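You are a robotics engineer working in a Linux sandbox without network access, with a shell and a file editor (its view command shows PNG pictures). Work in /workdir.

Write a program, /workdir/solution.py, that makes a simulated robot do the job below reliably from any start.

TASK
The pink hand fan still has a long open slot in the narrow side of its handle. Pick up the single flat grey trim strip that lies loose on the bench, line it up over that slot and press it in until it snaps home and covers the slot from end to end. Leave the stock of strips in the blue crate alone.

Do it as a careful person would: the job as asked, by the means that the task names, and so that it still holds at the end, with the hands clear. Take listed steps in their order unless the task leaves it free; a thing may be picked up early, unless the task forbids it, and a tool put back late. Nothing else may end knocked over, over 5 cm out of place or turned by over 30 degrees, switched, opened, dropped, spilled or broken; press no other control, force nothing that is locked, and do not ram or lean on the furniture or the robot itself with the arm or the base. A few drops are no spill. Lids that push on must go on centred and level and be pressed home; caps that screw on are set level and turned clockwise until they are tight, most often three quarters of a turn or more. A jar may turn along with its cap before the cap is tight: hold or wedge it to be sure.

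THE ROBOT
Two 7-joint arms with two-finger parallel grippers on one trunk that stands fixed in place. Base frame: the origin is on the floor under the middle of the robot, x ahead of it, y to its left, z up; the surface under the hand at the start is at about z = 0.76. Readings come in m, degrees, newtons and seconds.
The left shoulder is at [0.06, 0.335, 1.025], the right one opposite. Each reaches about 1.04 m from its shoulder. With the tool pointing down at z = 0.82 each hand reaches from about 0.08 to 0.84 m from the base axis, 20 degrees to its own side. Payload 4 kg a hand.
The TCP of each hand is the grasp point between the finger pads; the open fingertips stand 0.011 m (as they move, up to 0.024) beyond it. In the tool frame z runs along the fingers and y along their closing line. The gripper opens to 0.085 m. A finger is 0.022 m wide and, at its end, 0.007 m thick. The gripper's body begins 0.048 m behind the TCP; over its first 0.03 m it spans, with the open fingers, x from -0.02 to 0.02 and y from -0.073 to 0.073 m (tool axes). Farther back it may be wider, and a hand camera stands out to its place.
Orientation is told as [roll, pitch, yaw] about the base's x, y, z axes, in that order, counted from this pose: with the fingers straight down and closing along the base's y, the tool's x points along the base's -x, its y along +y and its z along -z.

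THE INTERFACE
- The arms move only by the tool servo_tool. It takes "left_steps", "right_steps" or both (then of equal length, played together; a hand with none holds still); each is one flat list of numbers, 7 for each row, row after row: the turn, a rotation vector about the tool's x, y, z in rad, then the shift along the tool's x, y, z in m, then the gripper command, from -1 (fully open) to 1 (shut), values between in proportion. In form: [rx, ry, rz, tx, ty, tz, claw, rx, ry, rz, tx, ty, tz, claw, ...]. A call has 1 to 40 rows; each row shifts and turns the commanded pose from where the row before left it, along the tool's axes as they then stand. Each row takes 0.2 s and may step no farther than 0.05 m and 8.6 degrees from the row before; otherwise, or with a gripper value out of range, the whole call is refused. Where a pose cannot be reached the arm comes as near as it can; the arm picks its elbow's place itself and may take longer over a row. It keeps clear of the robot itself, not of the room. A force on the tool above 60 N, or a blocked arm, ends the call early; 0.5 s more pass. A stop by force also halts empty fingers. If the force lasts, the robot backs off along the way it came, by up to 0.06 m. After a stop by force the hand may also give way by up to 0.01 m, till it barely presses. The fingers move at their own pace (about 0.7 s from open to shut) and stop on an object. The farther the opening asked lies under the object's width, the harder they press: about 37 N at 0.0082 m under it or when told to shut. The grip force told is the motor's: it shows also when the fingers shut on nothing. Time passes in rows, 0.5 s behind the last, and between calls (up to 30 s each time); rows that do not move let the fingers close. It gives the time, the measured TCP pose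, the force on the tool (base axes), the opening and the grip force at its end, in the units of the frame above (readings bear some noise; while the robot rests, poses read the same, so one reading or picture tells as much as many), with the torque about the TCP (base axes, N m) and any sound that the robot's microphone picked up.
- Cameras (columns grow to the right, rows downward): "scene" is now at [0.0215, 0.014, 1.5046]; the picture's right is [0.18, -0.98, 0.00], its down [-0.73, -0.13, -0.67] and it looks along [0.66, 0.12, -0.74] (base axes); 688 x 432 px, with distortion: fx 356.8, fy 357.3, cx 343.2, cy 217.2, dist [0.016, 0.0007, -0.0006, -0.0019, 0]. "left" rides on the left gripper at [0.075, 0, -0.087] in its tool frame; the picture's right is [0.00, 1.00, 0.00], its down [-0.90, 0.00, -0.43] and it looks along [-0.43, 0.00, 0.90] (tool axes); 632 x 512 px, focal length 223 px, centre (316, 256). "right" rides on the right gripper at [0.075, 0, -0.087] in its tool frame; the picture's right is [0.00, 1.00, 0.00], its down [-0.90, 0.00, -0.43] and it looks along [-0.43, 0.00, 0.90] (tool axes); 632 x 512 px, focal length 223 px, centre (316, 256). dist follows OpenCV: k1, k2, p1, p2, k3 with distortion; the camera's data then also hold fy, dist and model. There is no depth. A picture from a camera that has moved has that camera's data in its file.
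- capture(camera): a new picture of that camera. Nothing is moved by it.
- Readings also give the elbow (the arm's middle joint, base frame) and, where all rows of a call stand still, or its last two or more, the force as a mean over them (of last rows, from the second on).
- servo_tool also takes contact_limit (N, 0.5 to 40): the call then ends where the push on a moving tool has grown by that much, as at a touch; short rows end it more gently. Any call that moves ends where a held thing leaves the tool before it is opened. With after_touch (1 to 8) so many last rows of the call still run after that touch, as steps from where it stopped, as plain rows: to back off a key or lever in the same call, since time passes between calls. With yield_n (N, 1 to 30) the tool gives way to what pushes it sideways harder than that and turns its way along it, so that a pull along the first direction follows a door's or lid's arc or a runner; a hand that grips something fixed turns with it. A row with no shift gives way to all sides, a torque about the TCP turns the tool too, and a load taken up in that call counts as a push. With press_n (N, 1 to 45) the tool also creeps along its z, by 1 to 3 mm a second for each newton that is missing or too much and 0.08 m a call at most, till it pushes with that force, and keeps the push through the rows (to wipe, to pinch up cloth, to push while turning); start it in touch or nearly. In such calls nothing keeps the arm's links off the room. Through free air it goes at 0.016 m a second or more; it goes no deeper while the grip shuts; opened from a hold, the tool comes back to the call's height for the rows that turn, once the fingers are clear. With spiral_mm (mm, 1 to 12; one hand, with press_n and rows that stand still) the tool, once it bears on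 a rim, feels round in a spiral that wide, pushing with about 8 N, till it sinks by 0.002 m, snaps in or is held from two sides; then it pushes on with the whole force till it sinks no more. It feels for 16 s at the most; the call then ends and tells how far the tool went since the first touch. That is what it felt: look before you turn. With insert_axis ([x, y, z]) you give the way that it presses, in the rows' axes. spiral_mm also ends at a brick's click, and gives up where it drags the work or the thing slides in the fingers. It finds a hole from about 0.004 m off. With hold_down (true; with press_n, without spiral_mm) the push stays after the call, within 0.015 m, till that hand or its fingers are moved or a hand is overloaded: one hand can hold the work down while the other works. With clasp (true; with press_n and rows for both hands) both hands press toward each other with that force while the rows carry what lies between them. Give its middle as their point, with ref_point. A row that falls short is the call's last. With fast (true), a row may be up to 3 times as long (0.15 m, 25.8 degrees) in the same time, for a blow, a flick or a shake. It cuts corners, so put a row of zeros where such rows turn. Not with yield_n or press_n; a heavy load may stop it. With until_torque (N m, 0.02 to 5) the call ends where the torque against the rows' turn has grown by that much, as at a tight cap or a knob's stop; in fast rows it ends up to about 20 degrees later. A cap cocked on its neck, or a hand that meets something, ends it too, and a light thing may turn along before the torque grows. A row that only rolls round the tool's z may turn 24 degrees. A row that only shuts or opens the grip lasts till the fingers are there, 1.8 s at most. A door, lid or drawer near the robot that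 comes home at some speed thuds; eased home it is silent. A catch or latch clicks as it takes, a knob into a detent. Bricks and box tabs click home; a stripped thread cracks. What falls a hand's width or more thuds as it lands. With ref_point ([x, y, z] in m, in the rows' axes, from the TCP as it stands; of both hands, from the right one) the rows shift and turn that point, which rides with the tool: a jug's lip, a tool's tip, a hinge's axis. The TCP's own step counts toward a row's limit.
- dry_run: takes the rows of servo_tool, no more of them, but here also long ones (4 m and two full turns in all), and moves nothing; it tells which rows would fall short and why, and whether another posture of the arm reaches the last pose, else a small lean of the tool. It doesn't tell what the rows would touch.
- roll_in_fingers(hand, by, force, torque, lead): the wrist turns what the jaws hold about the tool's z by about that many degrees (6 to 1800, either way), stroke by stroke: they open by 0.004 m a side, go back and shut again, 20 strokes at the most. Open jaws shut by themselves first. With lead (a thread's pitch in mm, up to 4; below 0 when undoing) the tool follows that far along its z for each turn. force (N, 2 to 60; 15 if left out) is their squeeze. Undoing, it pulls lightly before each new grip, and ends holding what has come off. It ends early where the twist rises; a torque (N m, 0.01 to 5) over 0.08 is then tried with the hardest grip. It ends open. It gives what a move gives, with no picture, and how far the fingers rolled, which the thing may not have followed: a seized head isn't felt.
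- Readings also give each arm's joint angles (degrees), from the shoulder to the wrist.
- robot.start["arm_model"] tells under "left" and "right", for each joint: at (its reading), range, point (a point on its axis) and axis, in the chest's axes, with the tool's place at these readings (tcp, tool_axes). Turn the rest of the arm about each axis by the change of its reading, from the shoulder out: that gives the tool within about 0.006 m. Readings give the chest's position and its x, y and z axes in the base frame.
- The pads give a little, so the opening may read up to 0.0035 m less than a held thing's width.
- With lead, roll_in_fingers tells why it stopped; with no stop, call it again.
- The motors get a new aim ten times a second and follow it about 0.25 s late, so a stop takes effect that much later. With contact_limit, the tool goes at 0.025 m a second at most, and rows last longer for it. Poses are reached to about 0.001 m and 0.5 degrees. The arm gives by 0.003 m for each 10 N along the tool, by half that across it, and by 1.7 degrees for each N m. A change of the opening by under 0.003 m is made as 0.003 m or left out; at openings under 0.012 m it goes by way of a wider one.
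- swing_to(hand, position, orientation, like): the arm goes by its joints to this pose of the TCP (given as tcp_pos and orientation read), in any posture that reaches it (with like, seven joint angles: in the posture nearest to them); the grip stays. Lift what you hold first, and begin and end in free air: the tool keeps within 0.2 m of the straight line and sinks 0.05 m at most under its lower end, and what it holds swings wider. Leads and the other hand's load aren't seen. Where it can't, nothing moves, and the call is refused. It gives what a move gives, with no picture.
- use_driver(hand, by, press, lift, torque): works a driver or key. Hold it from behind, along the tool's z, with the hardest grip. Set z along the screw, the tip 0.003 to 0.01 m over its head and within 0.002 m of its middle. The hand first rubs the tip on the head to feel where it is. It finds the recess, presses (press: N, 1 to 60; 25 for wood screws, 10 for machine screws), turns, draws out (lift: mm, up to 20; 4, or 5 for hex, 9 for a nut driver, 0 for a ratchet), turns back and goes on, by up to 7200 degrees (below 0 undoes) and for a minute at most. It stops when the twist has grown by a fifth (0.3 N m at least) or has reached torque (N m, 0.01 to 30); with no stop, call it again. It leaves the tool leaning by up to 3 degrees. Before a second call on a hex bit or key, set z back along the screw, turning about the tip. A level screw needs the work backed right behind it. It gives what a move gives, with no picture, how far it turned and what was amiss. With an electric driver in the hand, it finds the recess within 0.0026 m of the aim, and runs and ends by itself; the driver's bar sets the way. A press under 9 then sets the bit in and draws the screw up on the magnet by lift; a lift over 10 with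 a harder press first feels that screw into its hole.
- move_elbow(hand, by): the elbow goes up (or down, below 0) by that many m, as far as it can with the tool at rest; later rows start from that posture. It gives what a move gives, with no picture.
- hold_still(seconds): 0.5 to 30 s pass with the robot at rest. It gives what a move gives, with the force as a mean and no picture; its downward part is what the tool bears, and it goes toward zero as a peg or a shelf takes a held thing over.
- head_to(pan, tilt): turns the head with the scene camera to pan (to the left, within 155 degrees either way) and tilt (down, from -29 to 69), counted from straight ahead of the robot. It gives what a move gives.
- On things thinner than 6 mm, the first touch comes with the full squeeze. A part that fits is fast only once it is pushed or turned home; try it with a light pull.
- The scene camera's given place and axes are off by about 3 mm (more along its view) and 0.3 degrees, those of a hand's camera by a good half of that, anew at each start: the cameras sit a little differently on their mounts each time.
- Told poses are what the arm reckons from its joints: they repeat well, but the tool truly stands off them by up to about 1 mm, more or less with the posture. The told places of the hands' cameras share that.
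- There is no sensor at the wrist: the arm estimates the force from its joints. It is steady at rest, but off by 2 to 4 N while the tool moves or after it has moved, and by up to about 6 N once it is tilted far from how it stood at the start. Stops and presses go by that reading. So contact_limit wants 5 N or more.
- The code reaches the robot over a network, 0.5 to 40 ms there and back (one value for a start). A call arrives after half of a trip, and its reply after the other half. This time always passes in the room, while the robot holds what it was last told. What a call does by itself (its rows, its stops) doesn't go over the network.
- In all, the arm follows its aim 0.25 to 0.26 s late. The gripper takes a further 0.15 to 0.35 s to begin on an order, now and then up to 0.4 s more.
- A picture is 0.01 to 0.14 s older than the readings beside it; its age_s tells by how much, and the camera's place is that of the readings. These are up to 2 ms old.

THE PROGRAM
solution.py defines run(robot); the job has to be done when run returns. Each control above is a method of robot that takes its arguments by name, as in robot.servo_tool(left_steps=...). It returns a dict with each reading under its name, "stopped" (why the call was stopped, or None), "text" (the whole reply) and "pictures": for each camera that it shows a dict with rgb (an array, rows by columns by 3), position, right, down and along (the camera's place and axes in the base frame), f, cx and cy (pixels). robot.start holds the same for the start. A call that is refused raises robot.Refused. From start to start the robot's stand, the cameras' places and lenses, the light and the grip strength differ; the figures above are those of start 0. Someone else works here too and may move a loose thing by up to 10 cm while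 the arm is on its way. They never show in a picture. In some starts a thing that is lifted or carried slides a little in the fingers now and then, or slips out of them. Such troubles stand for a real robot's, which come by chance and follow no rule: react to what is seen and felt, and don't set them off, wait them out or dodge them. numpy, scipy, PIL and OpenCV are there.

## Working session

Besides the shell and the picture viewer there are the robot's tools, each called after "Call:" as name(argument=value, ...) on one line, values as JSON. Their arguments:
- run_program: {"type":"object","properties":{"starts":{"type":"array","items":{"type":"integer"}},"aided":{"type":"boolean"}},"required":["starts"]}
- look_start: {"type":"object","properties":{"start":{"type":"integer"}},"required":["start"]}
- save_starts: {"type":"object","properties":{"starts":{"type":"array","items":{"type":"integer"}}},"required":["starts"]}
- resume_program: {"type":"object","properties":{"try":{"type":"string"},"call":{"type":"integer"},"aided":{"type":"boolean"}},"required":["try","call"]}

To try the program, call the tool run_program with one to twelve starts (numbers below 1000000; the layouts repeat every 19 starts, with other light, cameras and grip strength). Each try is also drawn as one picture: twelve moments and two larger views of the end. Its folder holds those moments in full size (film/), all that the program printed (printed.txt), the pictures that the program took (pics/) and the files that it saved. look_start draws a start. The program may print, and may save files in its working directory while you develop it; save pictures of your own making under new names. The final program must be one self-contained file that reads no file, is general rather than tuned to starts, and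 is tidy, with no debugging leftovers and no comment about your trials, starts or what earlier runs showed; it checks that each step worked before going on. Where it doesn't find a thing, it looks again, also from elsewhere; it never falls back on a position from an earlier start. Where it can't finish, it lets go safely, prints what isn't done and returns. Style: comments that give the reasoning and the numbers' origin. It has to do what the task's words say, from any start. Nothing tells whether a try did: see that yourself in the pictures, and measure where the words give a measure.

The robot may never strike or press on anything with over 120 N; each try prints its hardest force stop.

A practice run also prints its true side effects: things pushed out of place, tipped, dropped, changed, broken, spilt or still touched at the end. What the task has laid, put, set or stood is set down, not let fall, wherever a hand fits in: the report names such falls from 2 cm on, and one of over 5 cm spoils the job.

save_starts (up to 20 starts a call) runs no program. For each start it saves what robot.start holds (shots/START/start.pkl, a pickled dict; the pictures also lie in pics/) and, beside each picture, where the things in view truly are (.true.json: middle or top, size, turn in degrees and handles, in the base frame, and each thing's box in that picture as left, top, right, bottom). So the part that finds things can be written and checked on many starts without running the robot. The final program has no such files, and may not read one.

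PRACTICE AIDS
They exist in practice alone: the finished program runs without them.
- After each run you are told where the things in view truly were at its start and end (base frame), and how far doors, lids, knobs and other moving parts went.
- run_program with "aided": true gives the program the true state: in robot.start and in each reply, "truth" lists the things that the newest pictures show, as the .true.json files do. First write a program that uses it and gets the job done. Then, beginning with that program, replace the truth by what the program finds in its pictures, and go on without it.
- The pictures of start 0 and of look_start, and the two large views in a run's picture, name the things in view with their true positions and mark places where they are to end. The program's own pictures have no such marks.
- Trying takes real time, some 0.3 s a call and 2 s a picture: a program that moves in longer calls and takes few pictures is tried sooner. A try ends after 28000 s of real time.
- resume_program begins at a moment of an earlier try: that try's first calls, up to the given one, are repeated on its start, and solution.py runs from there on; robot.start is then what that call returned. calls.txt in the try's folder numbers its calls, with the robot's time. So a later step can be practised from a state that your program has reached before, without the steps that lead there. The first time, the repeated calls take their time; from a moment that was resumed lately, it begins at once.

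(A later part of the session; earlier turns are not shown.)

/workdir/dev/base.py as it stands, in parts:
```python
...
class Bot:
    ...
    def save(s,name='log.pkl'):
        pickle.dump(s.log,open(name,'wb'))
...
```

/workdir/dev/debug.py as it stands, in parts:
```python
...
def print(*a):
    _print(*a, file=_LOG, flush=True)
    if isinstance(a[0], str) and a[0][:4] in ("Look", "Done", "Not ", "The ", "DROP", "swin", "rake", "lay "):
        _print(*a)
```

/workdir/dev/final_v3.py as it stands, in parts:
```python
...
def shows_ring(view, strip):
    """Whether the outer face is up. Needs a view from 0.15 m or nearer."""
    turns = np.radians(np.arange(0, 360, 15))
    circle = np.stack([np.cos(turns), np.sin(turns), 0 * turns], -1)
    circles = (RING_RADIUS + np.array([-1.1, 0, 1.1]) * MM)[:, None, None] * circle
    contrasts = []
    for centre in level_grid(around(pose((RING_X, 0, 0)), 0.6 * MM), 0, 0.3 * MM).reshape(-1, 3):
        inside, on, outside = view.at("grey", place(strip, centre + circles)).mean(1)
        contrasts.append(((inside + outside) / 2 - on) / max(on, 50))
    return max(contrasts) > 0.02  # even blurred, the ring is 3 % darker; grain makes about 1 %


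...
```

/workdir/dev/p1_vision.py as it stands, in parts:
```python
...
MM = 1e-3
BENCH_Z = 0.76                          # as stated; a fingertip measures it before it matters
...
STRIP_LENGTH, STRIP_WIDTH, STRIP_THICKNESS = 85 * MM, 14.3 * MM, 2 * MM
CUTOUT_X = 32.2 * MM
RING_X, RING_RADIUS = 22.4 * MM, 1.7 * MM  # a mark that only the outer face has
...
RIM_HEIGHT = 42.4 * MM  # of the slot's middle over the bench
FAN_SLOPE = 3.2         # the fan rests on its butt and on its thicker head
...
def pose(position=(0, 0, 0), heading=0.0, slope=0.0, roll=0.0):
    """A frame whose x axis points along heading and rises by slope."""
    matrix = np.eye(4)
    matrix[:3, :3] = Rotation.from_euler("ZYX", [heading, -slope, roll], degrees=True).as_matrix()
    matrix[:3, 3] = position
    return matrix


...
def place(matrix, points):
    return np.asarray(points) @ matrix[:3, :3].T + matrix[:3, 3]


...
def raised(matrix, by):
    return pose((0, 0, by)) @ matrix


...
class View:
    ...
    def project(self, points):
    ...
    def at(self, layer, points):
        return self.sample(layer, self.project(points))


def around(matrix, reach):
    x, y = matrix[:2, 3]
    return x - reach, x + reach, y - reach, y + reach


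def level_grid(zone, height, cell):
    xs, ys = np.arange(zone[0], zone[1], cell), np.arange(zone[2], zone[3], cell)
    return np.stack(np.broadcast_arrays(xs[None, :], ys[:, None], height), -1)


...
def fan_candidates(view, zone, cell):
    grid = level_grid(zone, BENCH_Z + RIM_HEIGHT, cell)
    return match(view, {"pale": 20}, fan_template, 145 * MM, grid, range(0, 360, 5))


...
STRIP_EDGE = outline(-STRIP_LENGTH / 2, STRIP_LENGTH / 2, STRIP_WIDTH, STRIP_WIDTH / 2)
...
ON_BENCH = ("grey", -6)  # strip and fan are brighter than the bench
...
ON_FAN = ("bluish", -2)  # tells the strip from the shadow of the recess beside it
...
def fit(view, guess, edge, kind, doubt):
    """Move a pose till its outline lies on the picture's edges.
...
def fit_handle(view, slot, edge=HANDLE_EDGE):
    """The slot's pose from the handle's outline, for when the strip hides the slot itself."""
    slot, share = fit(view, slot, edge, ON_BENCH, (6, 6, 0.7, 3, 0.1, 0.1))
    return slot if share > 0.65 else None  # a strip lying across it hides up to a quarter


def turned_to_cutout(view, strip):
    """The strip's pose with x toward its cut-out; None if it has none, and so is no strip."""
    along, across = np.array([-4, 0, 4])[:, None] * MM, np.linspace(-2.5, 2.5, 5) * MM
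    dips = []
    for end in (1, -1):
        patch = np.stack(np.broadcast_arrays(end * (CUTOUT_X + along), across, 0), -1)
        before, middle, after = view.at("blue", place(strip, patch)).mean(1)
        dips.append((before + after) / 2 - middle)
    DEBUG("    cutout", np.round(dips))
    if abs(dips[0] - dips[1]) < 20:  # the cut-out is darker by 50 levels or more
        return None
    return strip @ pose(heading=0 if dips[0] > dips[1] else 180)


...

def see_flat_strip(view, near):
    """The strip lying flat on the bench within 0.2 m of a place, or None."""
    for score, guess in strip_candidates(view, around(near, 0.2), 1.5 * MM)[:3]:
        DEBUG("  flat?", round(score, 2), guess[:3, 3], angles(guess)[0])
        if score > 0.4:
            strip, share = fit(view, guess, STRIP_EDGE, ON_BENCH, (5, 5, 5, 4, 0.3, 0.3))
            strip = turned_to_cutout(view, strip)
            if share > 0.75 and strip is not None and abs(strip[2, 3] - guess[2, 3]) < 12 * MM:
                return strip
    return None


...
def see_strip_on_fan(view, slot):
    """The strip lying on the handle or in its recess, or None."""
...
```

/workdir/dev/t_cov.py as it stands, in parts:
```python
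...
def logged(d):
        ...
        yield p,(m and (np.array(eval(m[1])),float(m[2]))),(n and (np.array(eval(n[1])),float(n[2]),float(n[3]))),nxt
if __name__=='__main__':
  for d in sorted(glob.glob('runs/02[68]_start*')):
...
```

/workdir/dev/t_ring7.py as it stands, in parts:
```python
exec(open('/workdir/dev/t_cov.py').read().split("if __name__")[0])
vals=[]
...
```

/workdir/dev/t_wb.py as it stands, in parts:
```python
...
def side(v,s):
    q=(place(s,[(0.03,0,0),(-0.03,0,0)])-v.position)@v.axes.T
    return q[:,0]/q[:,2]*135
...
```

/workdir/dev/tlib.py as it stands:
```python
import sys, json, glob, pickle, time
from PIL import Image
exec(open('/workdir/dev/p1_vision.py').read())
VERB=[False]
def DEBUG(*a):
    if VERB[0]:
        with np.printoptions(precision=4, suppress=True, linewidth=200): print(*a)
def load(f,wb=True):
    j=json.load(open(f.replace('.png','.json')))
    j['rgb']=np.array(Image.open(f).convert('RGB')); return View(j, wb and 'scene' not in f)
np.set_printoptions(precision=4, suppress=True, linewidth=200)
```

View /workdir/dev/ends.png

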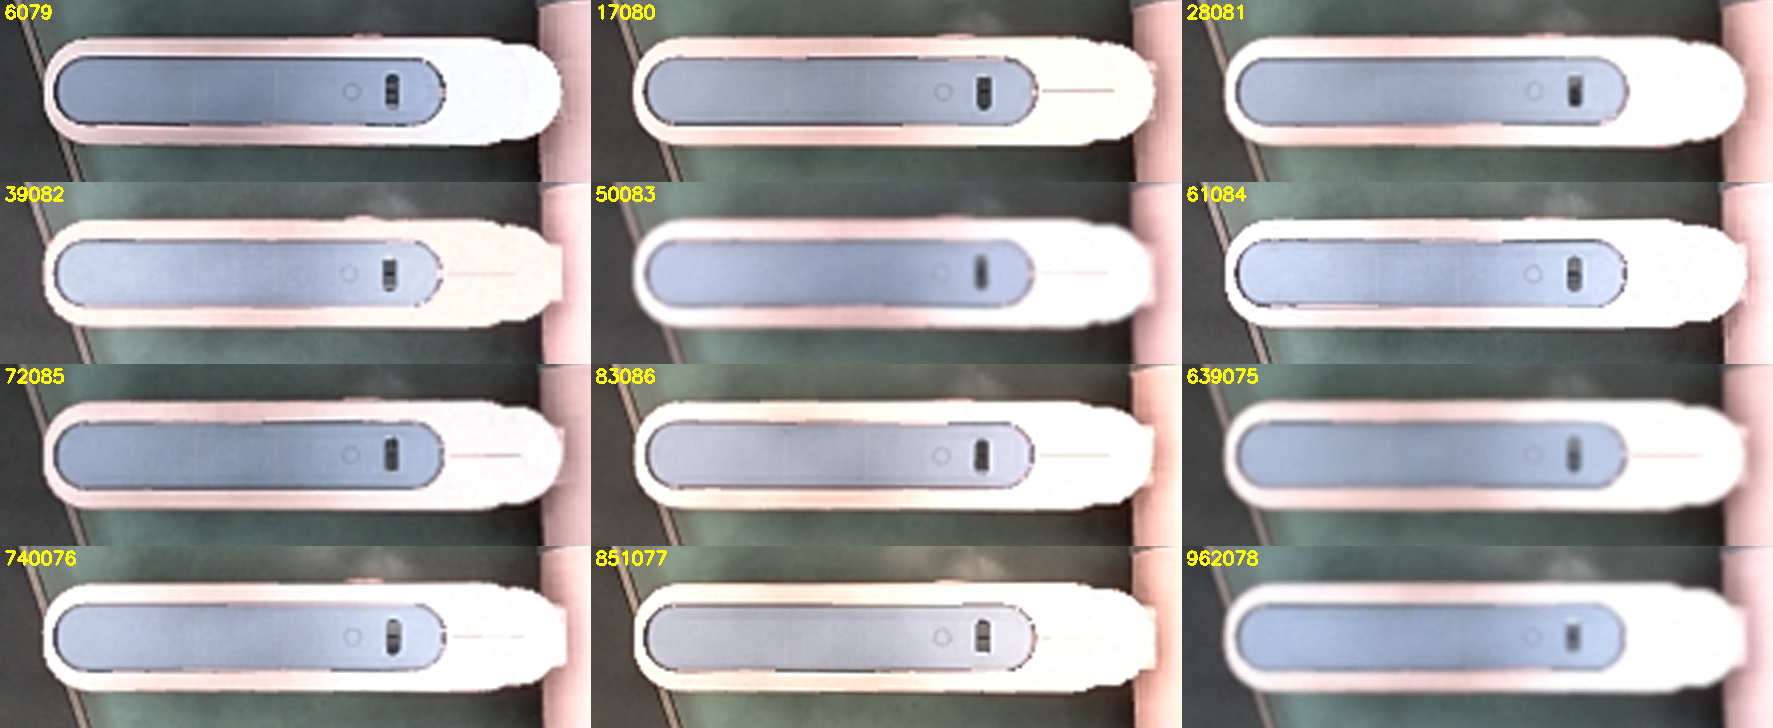

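View /workdir/runs/054_start195071/film.png

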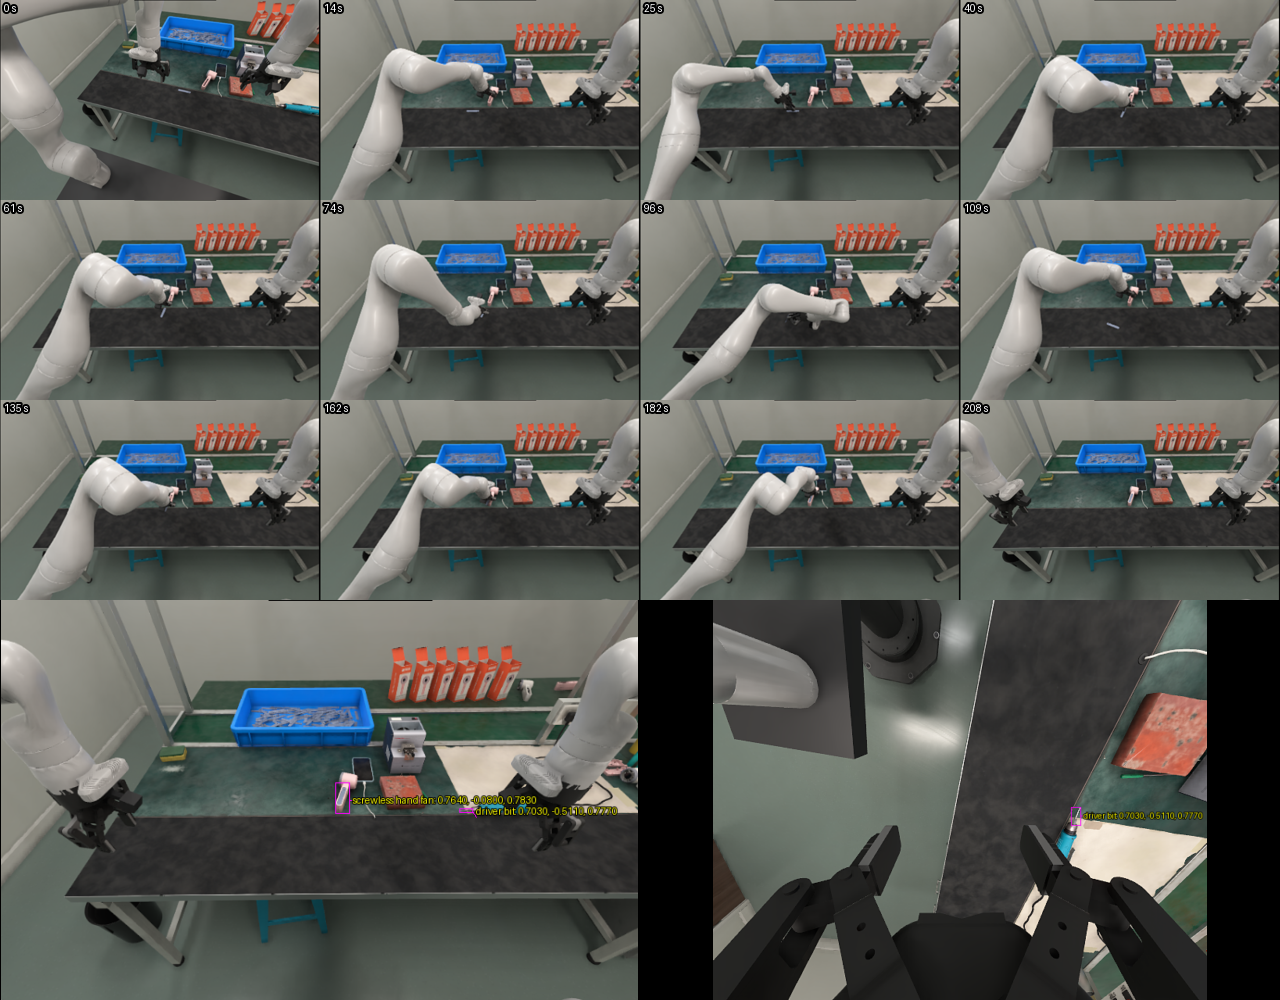

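```bash
cd /workdir && cat > dev/t_83.py <<'EOF'
exec(open('/workdir/dev/tlib.py').read())
VERB[0]=True
for f in sorted(glob.glob('runs/055_start83086/pics/*_left.png'))[-2:]:
    print(f)
    v=load(f)
    near=pose((*v.position[:2],BENCH_Z+RIM_HEIGHT))
    fan=fan_candidates(v,around(near,0.25),2*MM)[0][1]
    for dz in (0,-0.001,-0.002,0.001):
        slot=fit_handle(v,raised(fan,dz)@pose(slope=FAN_SLOPE))
        s=see_strip_on_fan(v,slot); print('->',dz,s is not None)
EOF
python3 dev/t_83.py; cat dev/t_margin.py | head -40
```

```text
runs/055_start83086/pics/039_left.png
    fit 152 grey 0.95 [ 3.32 -1.49 -3.15  1.96  0.03  0.   -0.24]
  on fan? strip_t 0.85 [ 0.7532 -0.0748  0.8014] -18.034139957367483
    fit 132 bluish 0.89 [-0.1  -0.31 -0.99 -0.35  0.19 -0.02 -0.24]
    cutout [130.   0.]
-> 0 True
    fit 152 grey 0.96 [ 3.35 -1.49 -2.29  1.96  0.03  0.   -0.22]
  on fan? strip_t 0.85 [ 0.7532 -0.0748  0.8013] -18.035619917030033
    fit 132 bluish 0.89 [-0.08 -0.31 -0.88 -0.35  0.18 -0.02 -0.24]
    cutout [131.   0.]
-> -0.001 True
    fit 152 grey 0.97 [ 3.37 -1.49 -1.48  1.96  0.03 -0.   -0.2 ]
  on fan? strip_t 0.85 [ 0.7531 -0.0748  0.8011] -18.039011413521134
    fit 132 bluish 0.89 [-0.05 -0.31 -0.74 -0.34  0.17 -0.02 -0.23]
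    cutout [132.   0.]
-> -0.002 True
    fit 152 grey 0.95 [ 3.37 -1.48 -3.79  1.97  0.02  0.   -0.29]
  on fan? strip_t 0.85 [ 0.7532 -0.0748  0.8018] -18.030117428282704
    fit 132 bluish 0.89 [-0.2  -0.31 -1.28 -0.35  0.21 -0.02 -0.25]
    cutout [128.   0.]
-> 0.001 True
runs/055_start83086/pics/054_left.png
    fit 152 grey 0.96 [ 4.57 -1.16 -3.    2.22  0.03  0.   -0.26]
  on fan? strip_t 0.89 [ 0.7542 -0.0753  0.8017] -17.771700627745485
    fit 132 bluish 0.81 [-0.56 -0.22 -0.13 -0.01  0.04  0.   -0.51]
    cutout [-7. -1.]
-> 0 False
    fit 152 grey 0.97 [ 4.59 -1.16 -2.18  2.22  0.03  0.   -0.23]
  on fan? strip_t 0.89 [ 0.7541 -0.0753  0.8015] -17.777355524962907
    fit 132 bluish 0.8 [-0.55 -0.21 -0.05  0.    0.04  0.01 -0.5 ]
    cutout [ 0. -1.]
-> -0.001 False
    fit 152 grey 0.97 [ 4.62 -1.16 -1.33  2.22  0.03  0.   -0.21]
  on fan? strip_t 0.89 [ 0.7541 -0.0753  0.8013] -17.780806245787772
    fit 132 bluish 0.8 [-0.98 -0.19 -1.05  0.06  0.13  0.01 -0.42]
    cutout [104.  -1.]
-> -0.002 True
    fit 152 grey 0.95 [ 4.63 -1.16 -3.63  2.23  0.03  0.   -0.3 ]
  on fan? strip_t 0.88 [ 0.7532 -0.0753  0.802 ] -17.76842935021218
    fit 132 bluish 0.83 [ 0.32  0.08 -0.33 -0.04  0.04  0.   -0.53]
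    cutout [-16.  -1.]
-> 0.001 False
import glob,re,sys,numpy as np
Q={}
def add(k,v,d): Q.setdefault(k,[]).append((round(v,3),d))
for d in sorted(sum([glob.glob(f'runs/{r}_start*') for r in sys.argv[1:]],[])):
    try: L=open(d+'/log.txt').read().splitlines()
    except: continue
    n=d.split('start')[1]
    # main path only: up to the first setback
    for i,l in enumerate(L):
        if l.startswith('Looking'): break
        num=lambda s:[float(x) for x in re.findall(r'-?\d+\.?\d*(?:e-?\d+)?',s)]
        if l.startswith('  fan?') and 'picture' in L[i-1]+L[i-4]: add('fan score >0.5',num(l)[0],n)
        if l.startswith('  flat?') and 'picture' in L[i-1]: add('flat score >0.4',num(l)[0],n)
        if l.startswith('  on fan? strip'): add('on fan >0.68',num(l)[0],n)
        if l.startswith('    fit '):
            t=l.split(); k=t[1]+' '+t[2]; v=num(l[l.index('['):]); add('share '+k,float(t[3]),n)
            if k in('120 red','132 grey'): add('z '+k,v[2],n)
        if l.startswith('    cutout'): v=num(l); add('cutout >20',abs(v[0]-v[1]),n)
        if l.startswith('    ring'): add('ring >0.02',num(l)[0],n)
        if l.startswith('  pinched'): add('pinch width',num(l)[0]*1e3,n)
        if l.startswith('  covers ('):
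            v=num(l); add('covers x',v[0],n); add('covers y',v[1],n); add('covers h',v[3],n)
        if l.startswith('  press') and not any(k.startswith('  press') for k in L[i+1:i+5]): add('last press N',num(l)[2],n); add('peak press',max(num(k)[2] for k in L[:i+1] if k.startswith('  press')),n)
    add('presses',sum(k.startswith('  press') for k in L[:i+1]),n)
    add('landings',sum(k.startswith('  landed') for k in L[:i+1]),n)
for k,v in Q.items():
    v.sort(); print(k,len(v),'low',v[:4],'high',v[-3:])
```

```bash
cd /workdir && cp dev/p1_vision.py dev/p1_v4.bak && python3 - <<'EOF'
p='dev/p1_vision.py'
s=open(p).read()
old='''    along, across = np.array([-4, 0, 4])[:, None] * MM, np.linspace(-2.5, 2.5, 5) * MM
    dips = []
    for end in (1, -1):
        patch = np.stack(np.broadcast_arrays(end * (CUTOUT_X + along), across, 0), -1)
        before, middle, after = view.at("blue", place(strip, patch)).mean(1)
        dips.append((before + after) / 2 - middle)
'''
new='''    along, across = np.arange(-5.5, 5.6, 0.5)[:, None] * MM, np.linspace(-2.5, 2.5, 5) * MM
    dips = []
    for end in (1, -1):
        patch = np.stack(np.broadcast_arrays(end * (CUTOUT_X + along), across, 0), -1)
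        blue = view.at("blue", place(strip, patch)).mean(1)
        # Against the face 4 mm to either side. Round ends fix the strip's place to about 1.5 mm.
        dips.append(np.max((blue[:-16] + blue[16:]) / 2 - blue[8:-8]))
'''
assert old in s
s=s.replace(old,new).replace("CUTOUT_X = 32.2 * MM","CUTOUT_X = 31.6 * MM")
open(p,'w').write(s)
EOF
grep -n CUTOUT_X dev/p1_vision.py dev/p2_arm.py dev/p3_job.py
cat > dev/t_cut.py <<'EOF'
exec(open('/workdir/dev/tlib.py').read())
last=[None]
def DEBUG(*a):
    if a and a[0]=="    cutout": last[0]=a[1]
def old(view,strip):
    along, across = np.array([-4, 0, 4])[:, None] * MM, np.linspace(-2.5, 2.5, 5) * MM
    dips = []
    for end in (1, -1):
        patch = np.stack(np.broadcast_arrays(end * (32.2*MM + along), across, 0), -1)
        before, middle, after = view.at("blue", place(strip, patch)).mean(1)
        dips.append((before + after) / 2 - middle)
    return dips[0]-dips[1]
def new(v,s):
    turned_to_cutout(v,s); return last[0][0]-last[0][1]
A=[(load(f),s,f) for f,t,s in pickle.load(open('dev/onfanring.pkl','rb'))]
B=[(load(f),s,f) for f,up,s in pickle.load(open('dev/ringposes.pkl','rb'))]
for name,S in (('fan',A),('bench',B)):
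    for dx in (-1.5,-1,0,1,1.5):
        o=np.sort([old(v,s@pose((dx*MM,0,0))) for v,s,f in S]); n=np.sort([new(v,s@pose((dx*MM,0,0))) for v,s,f in S])
        print(name,dx,'old <20:',(o<20).sum(),o[:4].round(),'new <20:',(n<20).sum(),n[:4].round(),len(S))
print([(f[5:],new(v,s),round(old(v,s))) for v,s,f in A if new(v,s)<50])
EOF
python3 dev/t_cut.py; python3 dev/t_83.py | grep -e "->" -e cutout
```

```text
dev/p1_vision.py:26:CUTOUT_X = 31.6 * MM
dev/p1_vision.py:299:        patch = np.stack(np.broadcast_arrays(end * (CUTOUT_X + along), across, 0), -1)
fan -1.5 old <20: 5 [-10.  -9.  -2.   5.] new <20: 6 [-11.  -8.  -3.  14.] 154
fan -1 old <20: 4 [-2.  1.  2.  5.] new <20: 4 [-11.  -8.  -3.  14.] 154
fan 0 old <20: 0 [24. 25. 28. 33.] new <20: 5 [-70. -40. -34.   7.] 154
fan 1 old <20: 38 [-36. -23. -17. -16.] new <20: 6 [-100.  -97.  -96.  -31.] 154
fan 1.5 old <20: 125 [-57. -48. -47. -45.] new <20: 6 [-100. -100.  -96.  -51.] 154
bench -1.5 old <20: 0 [89. 91. 98. 99.] new <20: 0 [109. 114. 120. 124.] 118
bench -1 old <20: 0 [112. 115. 119. 123.] new <20: 0 [109. 114. 120. 124.] 118
bench 0 old <20: 0 [ 83.  91.  97. 106.] new <20: 0 [110. 114. 120. 124.] 118
bench 1 old <20: 37 [-23. -22. -21. -19.] new <20: 0 [114. 114. 120. 126.] 118
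bench 1.5 old <20: 118 [-74. -66. -64. -59.] new <20: 0 [114. 115. 120. 126.] 118
[('029_start0/pics/147_left.png', np.float32(-70.0), 40), ('029_start0/pics/240_left.png', np.float32(9.0), 41), ('029_start0/pics/259_left.png', np.float32(-34.0), 53), ('030_start0/pics/067_left.png', np.float32(25.0), 24), ('030_start0/pics/090_left.png', np.float32(7.0), 25), ('030_start12/pics/088_left.png', np.float32(-40.0), 52)]
    cutout [144.   1.]
-> 0 True
    cutout [144.   1.]
-> -0.001 True
    cutout [144.   1.]
-> -0.002 True
    cutout [145.   1.]
-> 0.001 True
    cutout [183.   0.]
-> 0 True
    cutout [183.   0.]
-> -0.001 True
    cutout [182.   0.]
-> -0.002 True
    cutout [182.   0.]
-> 0.001 True
```

```bash
cd /workdir && cat > dev/t_cut2.py <<'EOF'
exec(open('/workdir/dev/tlib.py').read())
VERB[0]=True
A=[(f,s) for f,t,s in pickle.load(open('dev/onfanring.pkl','rb')) if any(k in f for k in ('029_start0/pics/147','029_start0/pics/240','029_start0/pics/259','030_start0/pics/067','030_start0/pics/090','030_start12/pics/088'))]
tiles=[]
for f,s in A:
    v=load(f); print(f); turned_to_cutout(v,s)
    xs,ys=np.meshgrid(np.arange(-60,60,0.2)*MM,np.arange(18,-18,-0.2)*MM)
    px=v.project(place(s,np.stack([xs,ys,0*xs],-1))).astype(np.float32)
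    t=cv2.remap(v.picture['rgb'],px[...,0],px[...,1],cv2.INTER_CUBIC)
    for x in (-31.6,31.6,-42.5,42.5): cv2.line(t,(int((x+60)/0.2),0),(int((x+60)/0.2),25),(255,0,0),1)
    tiles.append(t)
Image.fromarray(np.vstack([np.hstack(tiles[i:i+2]) for i in range(0,len(tiles),2)])).save('dev/cut.png')
EOF
python3 dev/t_cut2.py
```

```text
runs/029_start0/pics/147_left.png
    cutout [-2. 68.]
runs/029_start0/pics/240_left.png
    cutout [ 0. -9.]
runs/029_start0/pics/259_left.png
    cutout [-0. 34.]
runs/030_start0/pics/067_left.png
    cutout [  2. -23.]
runs/030_start0/pics/090_left.png
    cutout [ 1. -6.]
runs/030_start12/pics/088_left.png
    cutout [-1. 39.]
```

View /workdir/dev/cut.png

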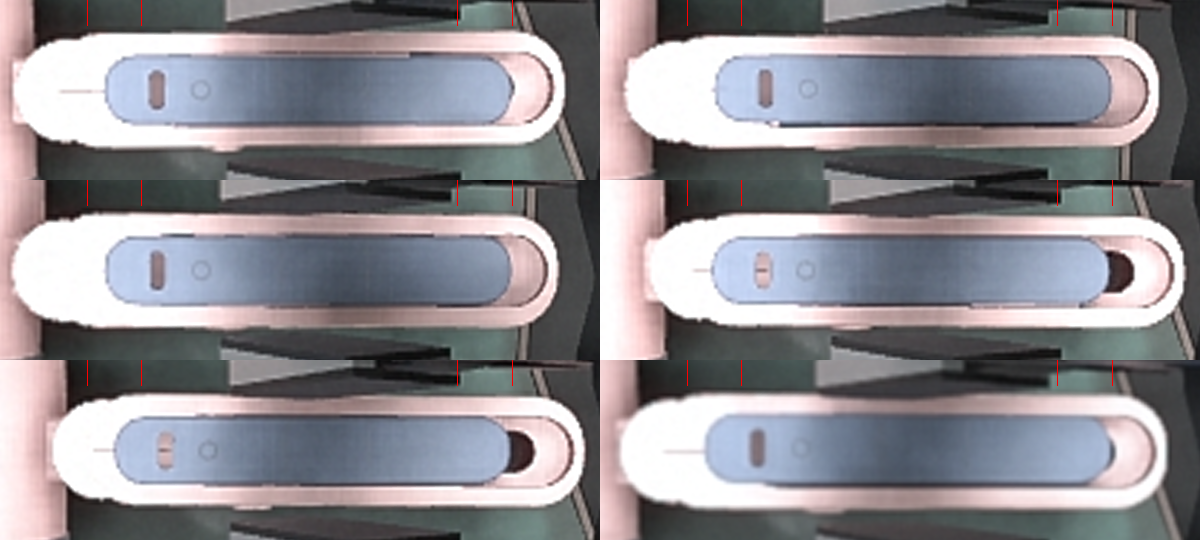

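```bash
cd /workdir && python3 - <<'EOF'
p='dev/p1_vision.py'
s=open('dev/p1_v4.bak').read()
a=s.index('def turned_to_cutout'); b=s.index('def see_flat_strip')
new='''def find_cutout(view, strip):
    """How clearly the cut-out shows at the strip's x end, and its x there.

    It is darker or less blue than the face 4 mm to either side. It is sought over 10 mm, since a
    strip that lies tilted is placed less well along its length.
    """
    grid = level_grid((CUTOUT_X - 9 * MM, CUTOUT_X + 9 * MM, -2.5 * MM, 2.6 * MM), 0, 0.25 * MM)
    dips = 0
    for layer in ("blue", "bluish"):
        profile = gaussian_filter1d(view.at(layer, place(strip, grid)).mean(0), 3)
        dips += np.maximum(np.minimum(profile[:-32], profile[32:]) - profile[16:-16], 0)
    return dips.max(), grid[0, 16 + dips.argmax(), 0]


def turned_to_cutout(view, strip):
    """The strip's pose with x toward its cut-out; None if it has none, and so is no strip."""
    ways = strip, strip @ pose(heading=180)
    dips = [find_cutout(view, way)[0] for way in ways]
    DEBUG("    cutout", np.round(dips))
    if abs(dips[0] - dips[1]) < 20:  # the cut-out makes 40 levels or more
        return None
    return ways[np.argmax(dips)]


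def shows_ring(view, strip):
    """Whether the outer face is up. Needs a view from 0.15 m or nearer."""
    turns = np.radians(np.arange(0, 360, 15))
    circle = np.stack([np.cos(turns), np.sin(turns), 0 * turns], -1)
    circles = (RING_RADIUS + np.array([-1.1, 0, 1.1]) * MM)[:, None, None] * circle
    expected = pose((find_cutout(view, strip)[1] - CUTOUT_X + RING_X, 0, 0))
    contrasts = []
    for centre in level_grid(around(expected, 0.9 * MM), 0, 0.3 * MM).reshape(-1, 3):
        inside, on, outside = view.at("grey", place(strip, centre + circles)).mean(1)
        contrasts.append(((inside + outside) / 2 - on) / max(on, 50))
    DEBUG("    ring", round(max(contrasts), 3))
    return max(contrasts) > 0.022  # even blurred, the ring is 3 % darker; grain makes up to 1.5 %


'''
s=s[:a]+new+s[b:]
s=s.replace("CUTOUT_X = 32.2 * MM","CUTOUT_X = 31.4 * MM")
open(p,'w').write(s)
EOF
cat > dev/t_cut.py <<'EOF'
exec(open('/workdir/dev/tlib.py').read())
last={}
def DEBUG(*a):
    if a: last[a[0].strip()]=a[1]
A=[(load(f),True,s,f) for f,t,s in pickle.load(open('dev/onfanring.pkl','rb'))]
B=[(load(f),up,s,f) for f,up,s in pickle.load(open('dev/ringposes.pkl','rb'))]
for name,S in (('fan',A),('bench',B)):
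    for dx in (-2,0,2):
        R=[]
        for v,up,s,f in S:
            t=turned_to_cutout(v,s@pose((dx*MM,0,0))); d=last['cutout']
            r=None
            if t is not None: shows_ring(v,t); r=last['ring']
            R.append((max(d),min(d),d[0]<d[1],r,up,f,find_cutout(v,t)[1]*1e3 if t is not None else np.nan))
        print(name,dx,'dip low',np.sort([r[0] for r in R])[:5],'other high',np.sort([r[1] for r in R])[-4:],'flipped',sum(r[2] for r in R),'None',sum(r[3] is None for r in R))
        print('    ring up',np.sort([r[3] for r in R if r[4] and r[3] is not None])[:6],'down',np.sort([r[3] for r in R if not r[4] and r[3] is not None])[-4:],'x',np.nanpercentile([r[6] for r in R],[0,10,50,90,100]))
        if dx==0: print([(r[5][5:],r[3]) for r in R if r[2] or (r[4] and (r[3] or 0)<0.03)])
EOF
python3 dev/t_cut.py
```

```text
fan -2 dip low [24. 41. 64. 66. 66.] other high [0. 1. 3. 9.] flipped 6 None 0
    ring up [0.023 0.034 0.035 0.042 0.042 0.044] down [] x [26.4  33.15 33.65 34.15 34.65]
fan 0 dip low [64. 66. 76. 84. 87.] other high [0. 1. 1. 3.] flipped 6 None 0
    ring up [0.023 0.034 0.035 0.042 0.042 0.044] down [] x [26.9  31.15 31.65 32.15 32.65]
[('029_start0/pics/147_left.png', np.float32(0.12)), ('029_start0/pics/240_left.png', np.float32(0.108)), ('029_start0/pics/259_left.png', np.float32(0.111)), ('030_start0/pics/067_left.png', np.float32(0.119)), ('030_start0/pics/090_left.png', np.float32(0.127)), ('030_start12/pics/088_left.png', np.float32(0.061)), ('030_start12/pics/110_left.png', np.float32(0.023))]
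fan 2 dip low [64. 66. 75. 84. 87.] other high [1. 1. 1. 3.] flipped 6 None 0
    ring up [0.023 0.034 0.035 0.042 0.042 0.044] down [] x [28.65 29.15 29.65 30.15 30.65]
bench -2 dip low [107. 112. 117. 119. 124.] other high [2. 2. 2. 3.] flipped 0 None 0
    ring up [0.032 0.032 0.034 0.035 0.035 0.036] down [0.011 0.011 0.012 0.012] x [33.15  33.325 33.4   33.65  33.9  ]
bench 0 dip low [107. 112. 117. 119. 124.] other high [2. 2. 2. 2.] flipped 0 None 0
    ring up [0.032 0.032 0.034 0.035 0.035 0.036] down [0.011 0.011 0.012 0.012] x [31.15  31.325 31.4   31.65  31.9  ]
[]
bench 2 dip low [107. 112. 117. 119. 124.] other high [2. 2. 2. 2.] flipped 0 None 0
    ring up [0.032 0.032 0.034 0.035 0.035 0.036] down [0.011 0.011 0.012 0.012] x [29.15  29.325 29.4   29.65  29.9  ]
```

```bash
cd /workdir && python3 - <<'EOF'
p='dev/p1_vision.py'
s=open(p).read()
s=s.replace('''    if abs(dips[0] - dips[1]) < 20:  # the cut-out makes 40 levels or more
''','''    if abs(dips[0] - dips[1]) < 25:  # the cut-out makes 60 levels or more, the plain face under 10
''')
s=s.replace("return max(contrasts) > 0.022  # even blurred, the ring is 3 % darker; grain makes up to 1.5 %","return max(contrasts) > 0.02  # even blurred, the ring is 3 % darker; grain makes about 1 %")
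open(p,'w').write(s)
EOF
python3 - <<'EOF'
import glob,re
n=0
for d in sorted(glob.glob('/workdir/runs/0[345]*_start*')):
    try: L=open(d+'/log.txt').read().splitlines()
    except: continue
    for i,l in enumerate(L[:-1]):
        if l.startswith('    fit 132') and L[i+1].startswith('    cutout'):
            share=float(l.split()[3]); v=[float(x) for x in re.findall(r'-?\d+\.?\d*',L[i+1])]
            lim=0.75 if 'grey' in l else 0.55
            n+=1
            if share>lim-0.05 and abs(v[0]-v[1])<20:
                pic=[k for k in L[:i] if 'picture' in k][-1][:110]
                print(d[14:],pic[:16],L[i-1].strip()[:70],l.split()[2],share,v)
print(n)
EOF
```

```text
030_start0  [29] picture |  flat? 0.5 [ 0.8158 -0.08    0.762 ] 164.0 grey 0.96 [-2.0, 10.0]
030_start0  [47] picture |  flat? 0.53 [ 0.817  -0.0803  0.762 ] 164.0 grey 0.96 [-0.0, 12.0]
030_start0  [65] picture |  flat? 0.49 [ 0.8171 -0.0805  0.762 ] 164.0 grey 0.95 [-1.0, 9.0]
030_start0  [85] picture |  on fan? strip_t 0.86 [ 0.8165 -0.0788  0.7994] -17.86775736320568 bluish 0.99 [14.0, 1.0]
030_start0  [92] picture |  on fan? strip_t 0.85 [ 0.8182 -0.0789  0.7992] -17.867149418580386 bluish 0.97 [-1.0, 1.0]
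030_start0  [113] picture | flat? 0.55 [ 0.8152 -0.0799  0.762 ] 164.0 grey 0.92 [-2.0, 10.0]
030_start0  [141] picture | flat? 0.54 [ 0.8135 -0.0819  0.762 ] 164.0 grey 0.88 [-1.0, 7.0]
030_start1  [29] picture |  flat? 0.5 [ 0.7134 -0.0804  0.762 ] 164.0 grey 0.92 [1.0, 4.0]
030_start1  [47] picture |  flat? 0.51 [ 0.714  -0.0822  0.762 ] 160.0 grey 0.92 [1.0, 8.0]
030_start1  [65] picture |  flat? 0.5 [ 0.7136 -0.0821  0.762 ] 160.0 grey 0.93 [0.0, 6.0]
030_start1  [83] picture |  flat? 0.5 [ 0.7133 -0.0807  0.762 ] 164.0 grey 0.93 [-1.0, 5.0]
030_start1  [97] picture |  flat? 0.51 [ 0.7136 -0.0812  0.762 ] 164.0 grey 0.92 [1.0, 5.0]
030_start1  [111] picture | flat? 0.5 [ 0.7132 -0.0812  0.762 ] 164.0 grey 0.93 [-0.0, 6.0]
030_start1  [126] picture | flat? 0.5 [ 0.7135 -0.0824  0.762 ] 160.0 grey 0.92 [0.0, 5.0]
030_start2  [29] picture |  flat? 0.69 [ 0.7216 -0.0612  0.762 ] 164.0 grey 0.81 [1.0, 7.0]
031_start0  [29] picture |  flat? 0.67 [ 0.7866 -0.066   0.762 ] 164.0 grey 0.79 [-0.0, 2.0]
031_start1  [29] picture |  flat? 0.51 [ 0.7173 -0.0837  0.762 ] 160.0 grey 0.87 [-0.0, 7.0]
031_start1  [34] picture |  on fan? strip_t 0.76 [ 0.7166 -0.0803  0.8046] -17.83789397768309 bluish 0.72 [49.0, 61.0]
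031_start1  [44] picture |  on fan? strip_t 0.75 [ 0.717  -0.081   0.8042] -17.827011788428177 bluish 0.78 [56.0, 58.0]
031_start1  [49] picture |  flat? 0.51 [ 0.7177 -0.0841  0.762 ] 160.0 grey 0.88 [0.0, 10.0]
031_start1  [85] picture |  on fan? strip_t 0.76 [ 0.717  -0.0813  0.8042] -17.833629062892978 bluish 0.82 [54.0, 41.0]
031_start10  [44] picture |  on fan? strip_t 0.74 [ 0.7158 -0.0777  0.8013] -17.863620233460146 bluish 0.77 [62.0, 75.0]
031_start10  [49] picture |  on fan? strip_t 0.86 [ 0.7178 -0.0783  0.8014] -17.861167254826643 bluish 0.96 [19.0, 2.0]
031_start10  [66] picture |  on fan? strip_t 0.73 [ 0.7162 -0.0783  0.8012] -17.84100421413962 bluish 0.76 [47.0, 54.0]
031_start10  [87] picture |  on fan? strip_t 0.72 [ 0.7158 -0.0775  0.8014] -17.867223737929326 bluish 0.75 [42.0, 55.0]
031_start10  [107] picture | on fan? strip_t 0.74 [ 0.7161 -0.0773  0.8014] -17.837866318602426 bluish 0.72 [69.0, 77.0]
031_start10  [118] picture | on fan? strip_t 0.73 [ 0.7169 -0.0783  0.8016] -17.879236293979677 bluish 0.78 [42.0, 61.0]
031_start10  [148] picture | on fan? strip_t 0.74 [ 0.7169 -0.0781  0.8013] -17.861758800500706 bluish 0.76 [46.0, 65.0]
031_start10  [158] picture | on fan? strip_t 0.72 [ 0.7166 -0.0781  0.8013] -17.821409826658748 bluish 0.75 [36.0, 43.0]
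031_start10  [169] picture | on fan? strip_t 0.74 [ 0.7169 -0.0781  0.8017] -17.86135763334411 bluish 0.78 [70.0, 79.0]
031_start10  [189] picture | on fan? strip_t 0.72 [ 0.7173 -0.0783  0.8016] -17.85765657660906 bluish 0.73 [38.0, 56.0]
031_start10  [199] picture | on fan? strip_t 0.74 [ 0.7171 -0.0782  0.8016] -17.85553847445707 bluish 0.78 [64.0, 81.0]
031_start10  [209] picture | on fan? strip_t 0.73 [ 0.7156 -0.0775  0.8016] -17.855084602795095 bluish 0.74 [59.0, 77.0]
031_start10  [220] picture | on fan? strip_t 0.73 [ 0.7159 -0.0772  0.8013] -17.88295398161267 bluish 0.79 [55.0, 71.0]
031_start10  [230] picture | on fan? strip_t 0.74 [ 0.7158 -0.0775  0.8015] -17.864989600812205 bluish 0.78 [64.0, 73.0]
031_start10  [240] picture | on fan? strip_t 0.74 [ 0.7158 -0.0774  0.8015] -17.839917498434794 bluish 0.77 [66.0, 83.0]
031_start2  [30] picture |  flat? 0.52 [ 0.7622 -0.0781  0.762 ] 164.0 grey 0.88 [0.0, 8.0]
032_start0  [47] picture |  flat? 0.49 [ 0.8118 -0.0786  0.762 ] 160.0 grey 0.95 [-1.0, 10.0]
032_start0  [69] picture |  flat? 0.65 [ 0.799  -0.0801  0.762 ] 168.0 grey 0.74 [1.0, 1.0]
032_start1  [30] picture |  flat? 0.51 [ 0.7131 -0.0827  0.762 ] 160.0 grey 0.86 [1.0, 6.0]
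032_start1  [45] picture |  flat? 0.52 [ 0.7122 -0.0816  0.762 ] 160.0 grey 0.9 [0.0, 4.0]
032_start1  [58] picture |  flat? 0.49 [ 0.7134 -0.0817  0.762 ] 164.0 grey 0.89 [-1.0, 5.0]
032_start12  [51] picture |  flat? 0.6 [ 0.8075 -0.0714  0.762 ] 164.0 grey 0.89 [1.0, 0.0]
039_start18  [200] picture | flat? 0.44 [ 0.7839 -0.0402  0.762 ] 140.0 grey 0.75 [-1.0, -1.0]
039_start20  [52] picture |  flat? 0.64 [ 0.6799 -0.0692  0.762 ] 148.0 grey 0.72 [2.0, 1.0]
041_start31  [33] picture |  flat? 0.5 [ 0.8135 -0.0797  0.762 ] 164.0 grey 0.73 [-5.0, 2.0]
041_start31  [37] picture |  flat? 0.44 [ 0.9999 -0.1375  0.762 ] 0.0 grey 0.87 [-3.0, 7.0]
041_start31  [39] picture |  flat? 0.51 [ 0.8139 -0.079   0.762 ] 164.0 grey 0.73 [0.0, 2.0]
041_start31  [45] picture |  flat? 0.46 [0.1925 0.0675 0.762 ] 176.0 grey 0.78 [-21.0, -2.0]
041_start31  [47] picture |  flat? 0.47 [0.239 0.123 0.762] 176.0 grey 0.79 [-17.0, -1.0]
041_start31  [55] picture |  flat? 0.49 [0.191  0.0765 0.762 ] 176.0 grey 0.79 [-13.0, 0.0]
041_start31  [57] picture |  flat? 0.49 [0.236  0.1335 0.762 ] 176.0 grey 0.8 [-14.0, 2.0]
041_start31  [96] picture |  flat? 0.42 [ 0.8055 -0.0598  0.762 ] 164.0 grey 0.8 [2.0, -0.0]
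041_start32  [35] picture |  flat? 0.65 [ 0.6469 -0.0595  0.762 ] 168.0 grey 0.92 [0.0, 8.0]
041_start32  [44] picture |  flat? 0.66 [ 0.647  -0.0579  0.762 ] 168.0 grey 0.88 [0.0, 7.0]
041_start32  [54] picture |  flat? 0.67 [ 0.6482 -0.0588  0.762 ] 168.0 grey 0.94 [1.0, 6.0]
041_start32  [64] picture |  flat? 0.65 [ 0.6459 -0.0582  0.762 ] 168.0 grey 0.94 [-1.0, 7.0]
041_start32  [241] picture | flat? 0.65 [ 0.6483 -0.0566  0.762 ] 168.0 grey 0.9 [-0.0, 5.0]
041_start34  [29] picture |  flat? 0.62 [ 0.7338 -0.0714  0.762 ] 164.0 grey 0.78 [-1.0, 8.0]
041_start36  [57] picture |  flat? 0.71 [ 0.7275 -0.0847  0.762 ] 68.00000000000001 grey 0.76 [-1.0, -1.0]
041_start36  [57] picture |  flat? 0.54 [ 0.7635 -0.0397  0.762 ] 164.0 grey 0.82 [-4.0, 3.0]
041_start36  [64] picture |  flat? 0.51 [ 0.7635 -0.0637  0.762 ] 164.0 grey 0.79 [-3.0, -2.0]
041_start36  [149] picture | flat? 0.72 [ 0.7038 -0.0564  0.762 ] 152.0 grey 0.83 [-2.0, 7.0]
041_start36  [151] picture | flat? 0.71 [ 0.7098 -0.0414  0.762 ] 0.0 grey 0.78 [9.0, 2.0]
041_start37  [29] picture |  flat? 0.56 [ 0.7563 -0.0777  0.762 ] 172.0 grey 0.81 [-1.0, 4.0]
041_start37  [114] picture | flat? 0.69 [ 0.7212 -0.0635  0.762 ] 0.0 grey 0.8 [7.0, 1.0]
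042_start31  [8] picture | T flat? 0.4 [0.434  0.2475 0.762 ] 96.00000000000001 grey 0.72 [1.0, -0.0]
042_start31  [15] picture |  flat? 0.41 [ 0.8096 -0.061   0.762 ] 164.0 grey 0.73 [-7.0, 5.0]
044_start25  [29] picture |  flat? 0.57 [ 0.7778 -0.0713  0.762 ] 156.0 grey 0.73 [-3.0, 4.0]
044_start31  [100] picture | flat? 0.42 [ 0.9986 -0.1382  0.762 ] 0.0 grey 0.9 [-17.0, -2.0]
044_start31  [127] picture | flat? 0.43 [ 0.7926 -0.0983  0.762 ] 160.0 grey 0.78 [1.0, -1.0]
044_start31  [129] picture | flat? 0.51 [ 0.8121 -0.0788  0.762 ] 164.0 grey 0.72 [-0.0, 1.0]
044_start31  [140] picture | flat? 0.45 [ 0.8097 -0.0798  0.762 ] 164.0 grey 0.73 [-0.0, 0.0]
044_start31  [154] picture | flat? 0.45 [ 1.0287 -0.1393  0.762 ] 0.0 grey 0.83 [5.0, -5.0]
044_start32  [69] picture |  flat? 0.47 [ 0.6925 -0.0723  0.762 ] 172.0 grey 0.78 [-1.0, 5.0]
044_start32  [185] picture | flat? 0.64 [ 0.6494 -0.1218  0.762 ] 164.0 grey 0.8 [0.0, 8.0]
044_start33  [87] picture |  flat? 0.69 [ 0.6957 -0.0531  0.762 ] 164.0 grey 0.86 [-2.0, -1.0]
044_start35  [29] picture |  flat? 0.5 [ 0.7489 -0.0813  0.762 ] 160.0 grey 0.77 [0.0, -1.0]
044_start35  [49] picture |  flat? 0.53 [ 0.766  -0.0763  0.762 ] 160.0 grey 0.84 [2.0, -2.0]
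044_start36  [74] picture |  flat? 0.62 [ 0.7331 -0.0641  0.762 ] 164.0 grey 0.83 [-2.0, -1.0]
048_start879020  [30] picture flat? 0.59 [ 0.6727 -0.0725  0.762 ] 160.0 grey 0.88 [-0.0, 1.0]
048_start879020  [32] picture flat? 0.63 [ 0.6697 -0.086   0.762 ] 164.0 grey 0.77 [-4.0, 6.0]
048_start879020  [45] picture flat? 0.66 [ 0.675  -0.0778  0.762 ] 152.0 grey 0.88 [-1.0, 2.0]
048_start879020  [68] picture flat? 0.63 [ 0.6552 -0.0673  0.762 ] 164.0 grey 0.77 [-2.0, 1.0]
052_start92058  [50] picture flat? 0.6 [ 0.8395 -0.0727  0.762 ] 44.0 grey 0.82 [-1.0, 0.0]
1813
```

```bash
cd /workdir && nproc && cat > dev/t_cut3.py <<'EOF'
exec(open('/workdir/dev/t_cov.py').read().split("if __name__")[0])
from multiprocessing import Pool
cv2.setNumThreads(1)
def work(d):
    out=[]
    for p,fan,st,nxt in logged(d):
        v=None
        for i,l in enumerate(nxt[:-2]):
            if (l.startswith('  flat?') or l.startswith('  on fan? strip')) and nxt[i+1].startswith('    fit 132') and nxt[i+2].startswith('    cutout'):
                flat=l.startswith('  flat?')
                if float(nxt[i+1].split()[3])<(0.68 if flat else 0.5): continue
                xyz=[float(x) for x in l[l.index('[')+1:l.index(']')].split()]; h=float(l[l.index(']')+1:])
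                v=v or load(p)
                if flat:
                    g=pose(xyz,h); s,share=fit(v,g,STRIP_EDGE,ON_BENCH,(5,5,5,4,.3,.3))
                else:
                    g=pose(xyz,h,3.2*np.cos(np.radians(h+18))); s,share=fit(v,g,STRIP_EDGE,ON_FAN,(3,3,.7,3,.3,.3))
                out.append((p,flat,s,share,s[2,3]-g[2,3],st))
    return out
if __name__=='__main__':
    ds=sorted(glob.glob('runs/0[345]*_start*'))
    R=sum(Pool(2).map(work,ds,1),[])
    pickle.dump(R,open('dev/cands.pkl','wb')); print(len(R))
EOF
time timeout 570 python3 dev/t_cut3.py
```

```text
2
1219
real	0m31.898s
user	0m49.639s
sys	0m7.322s
```

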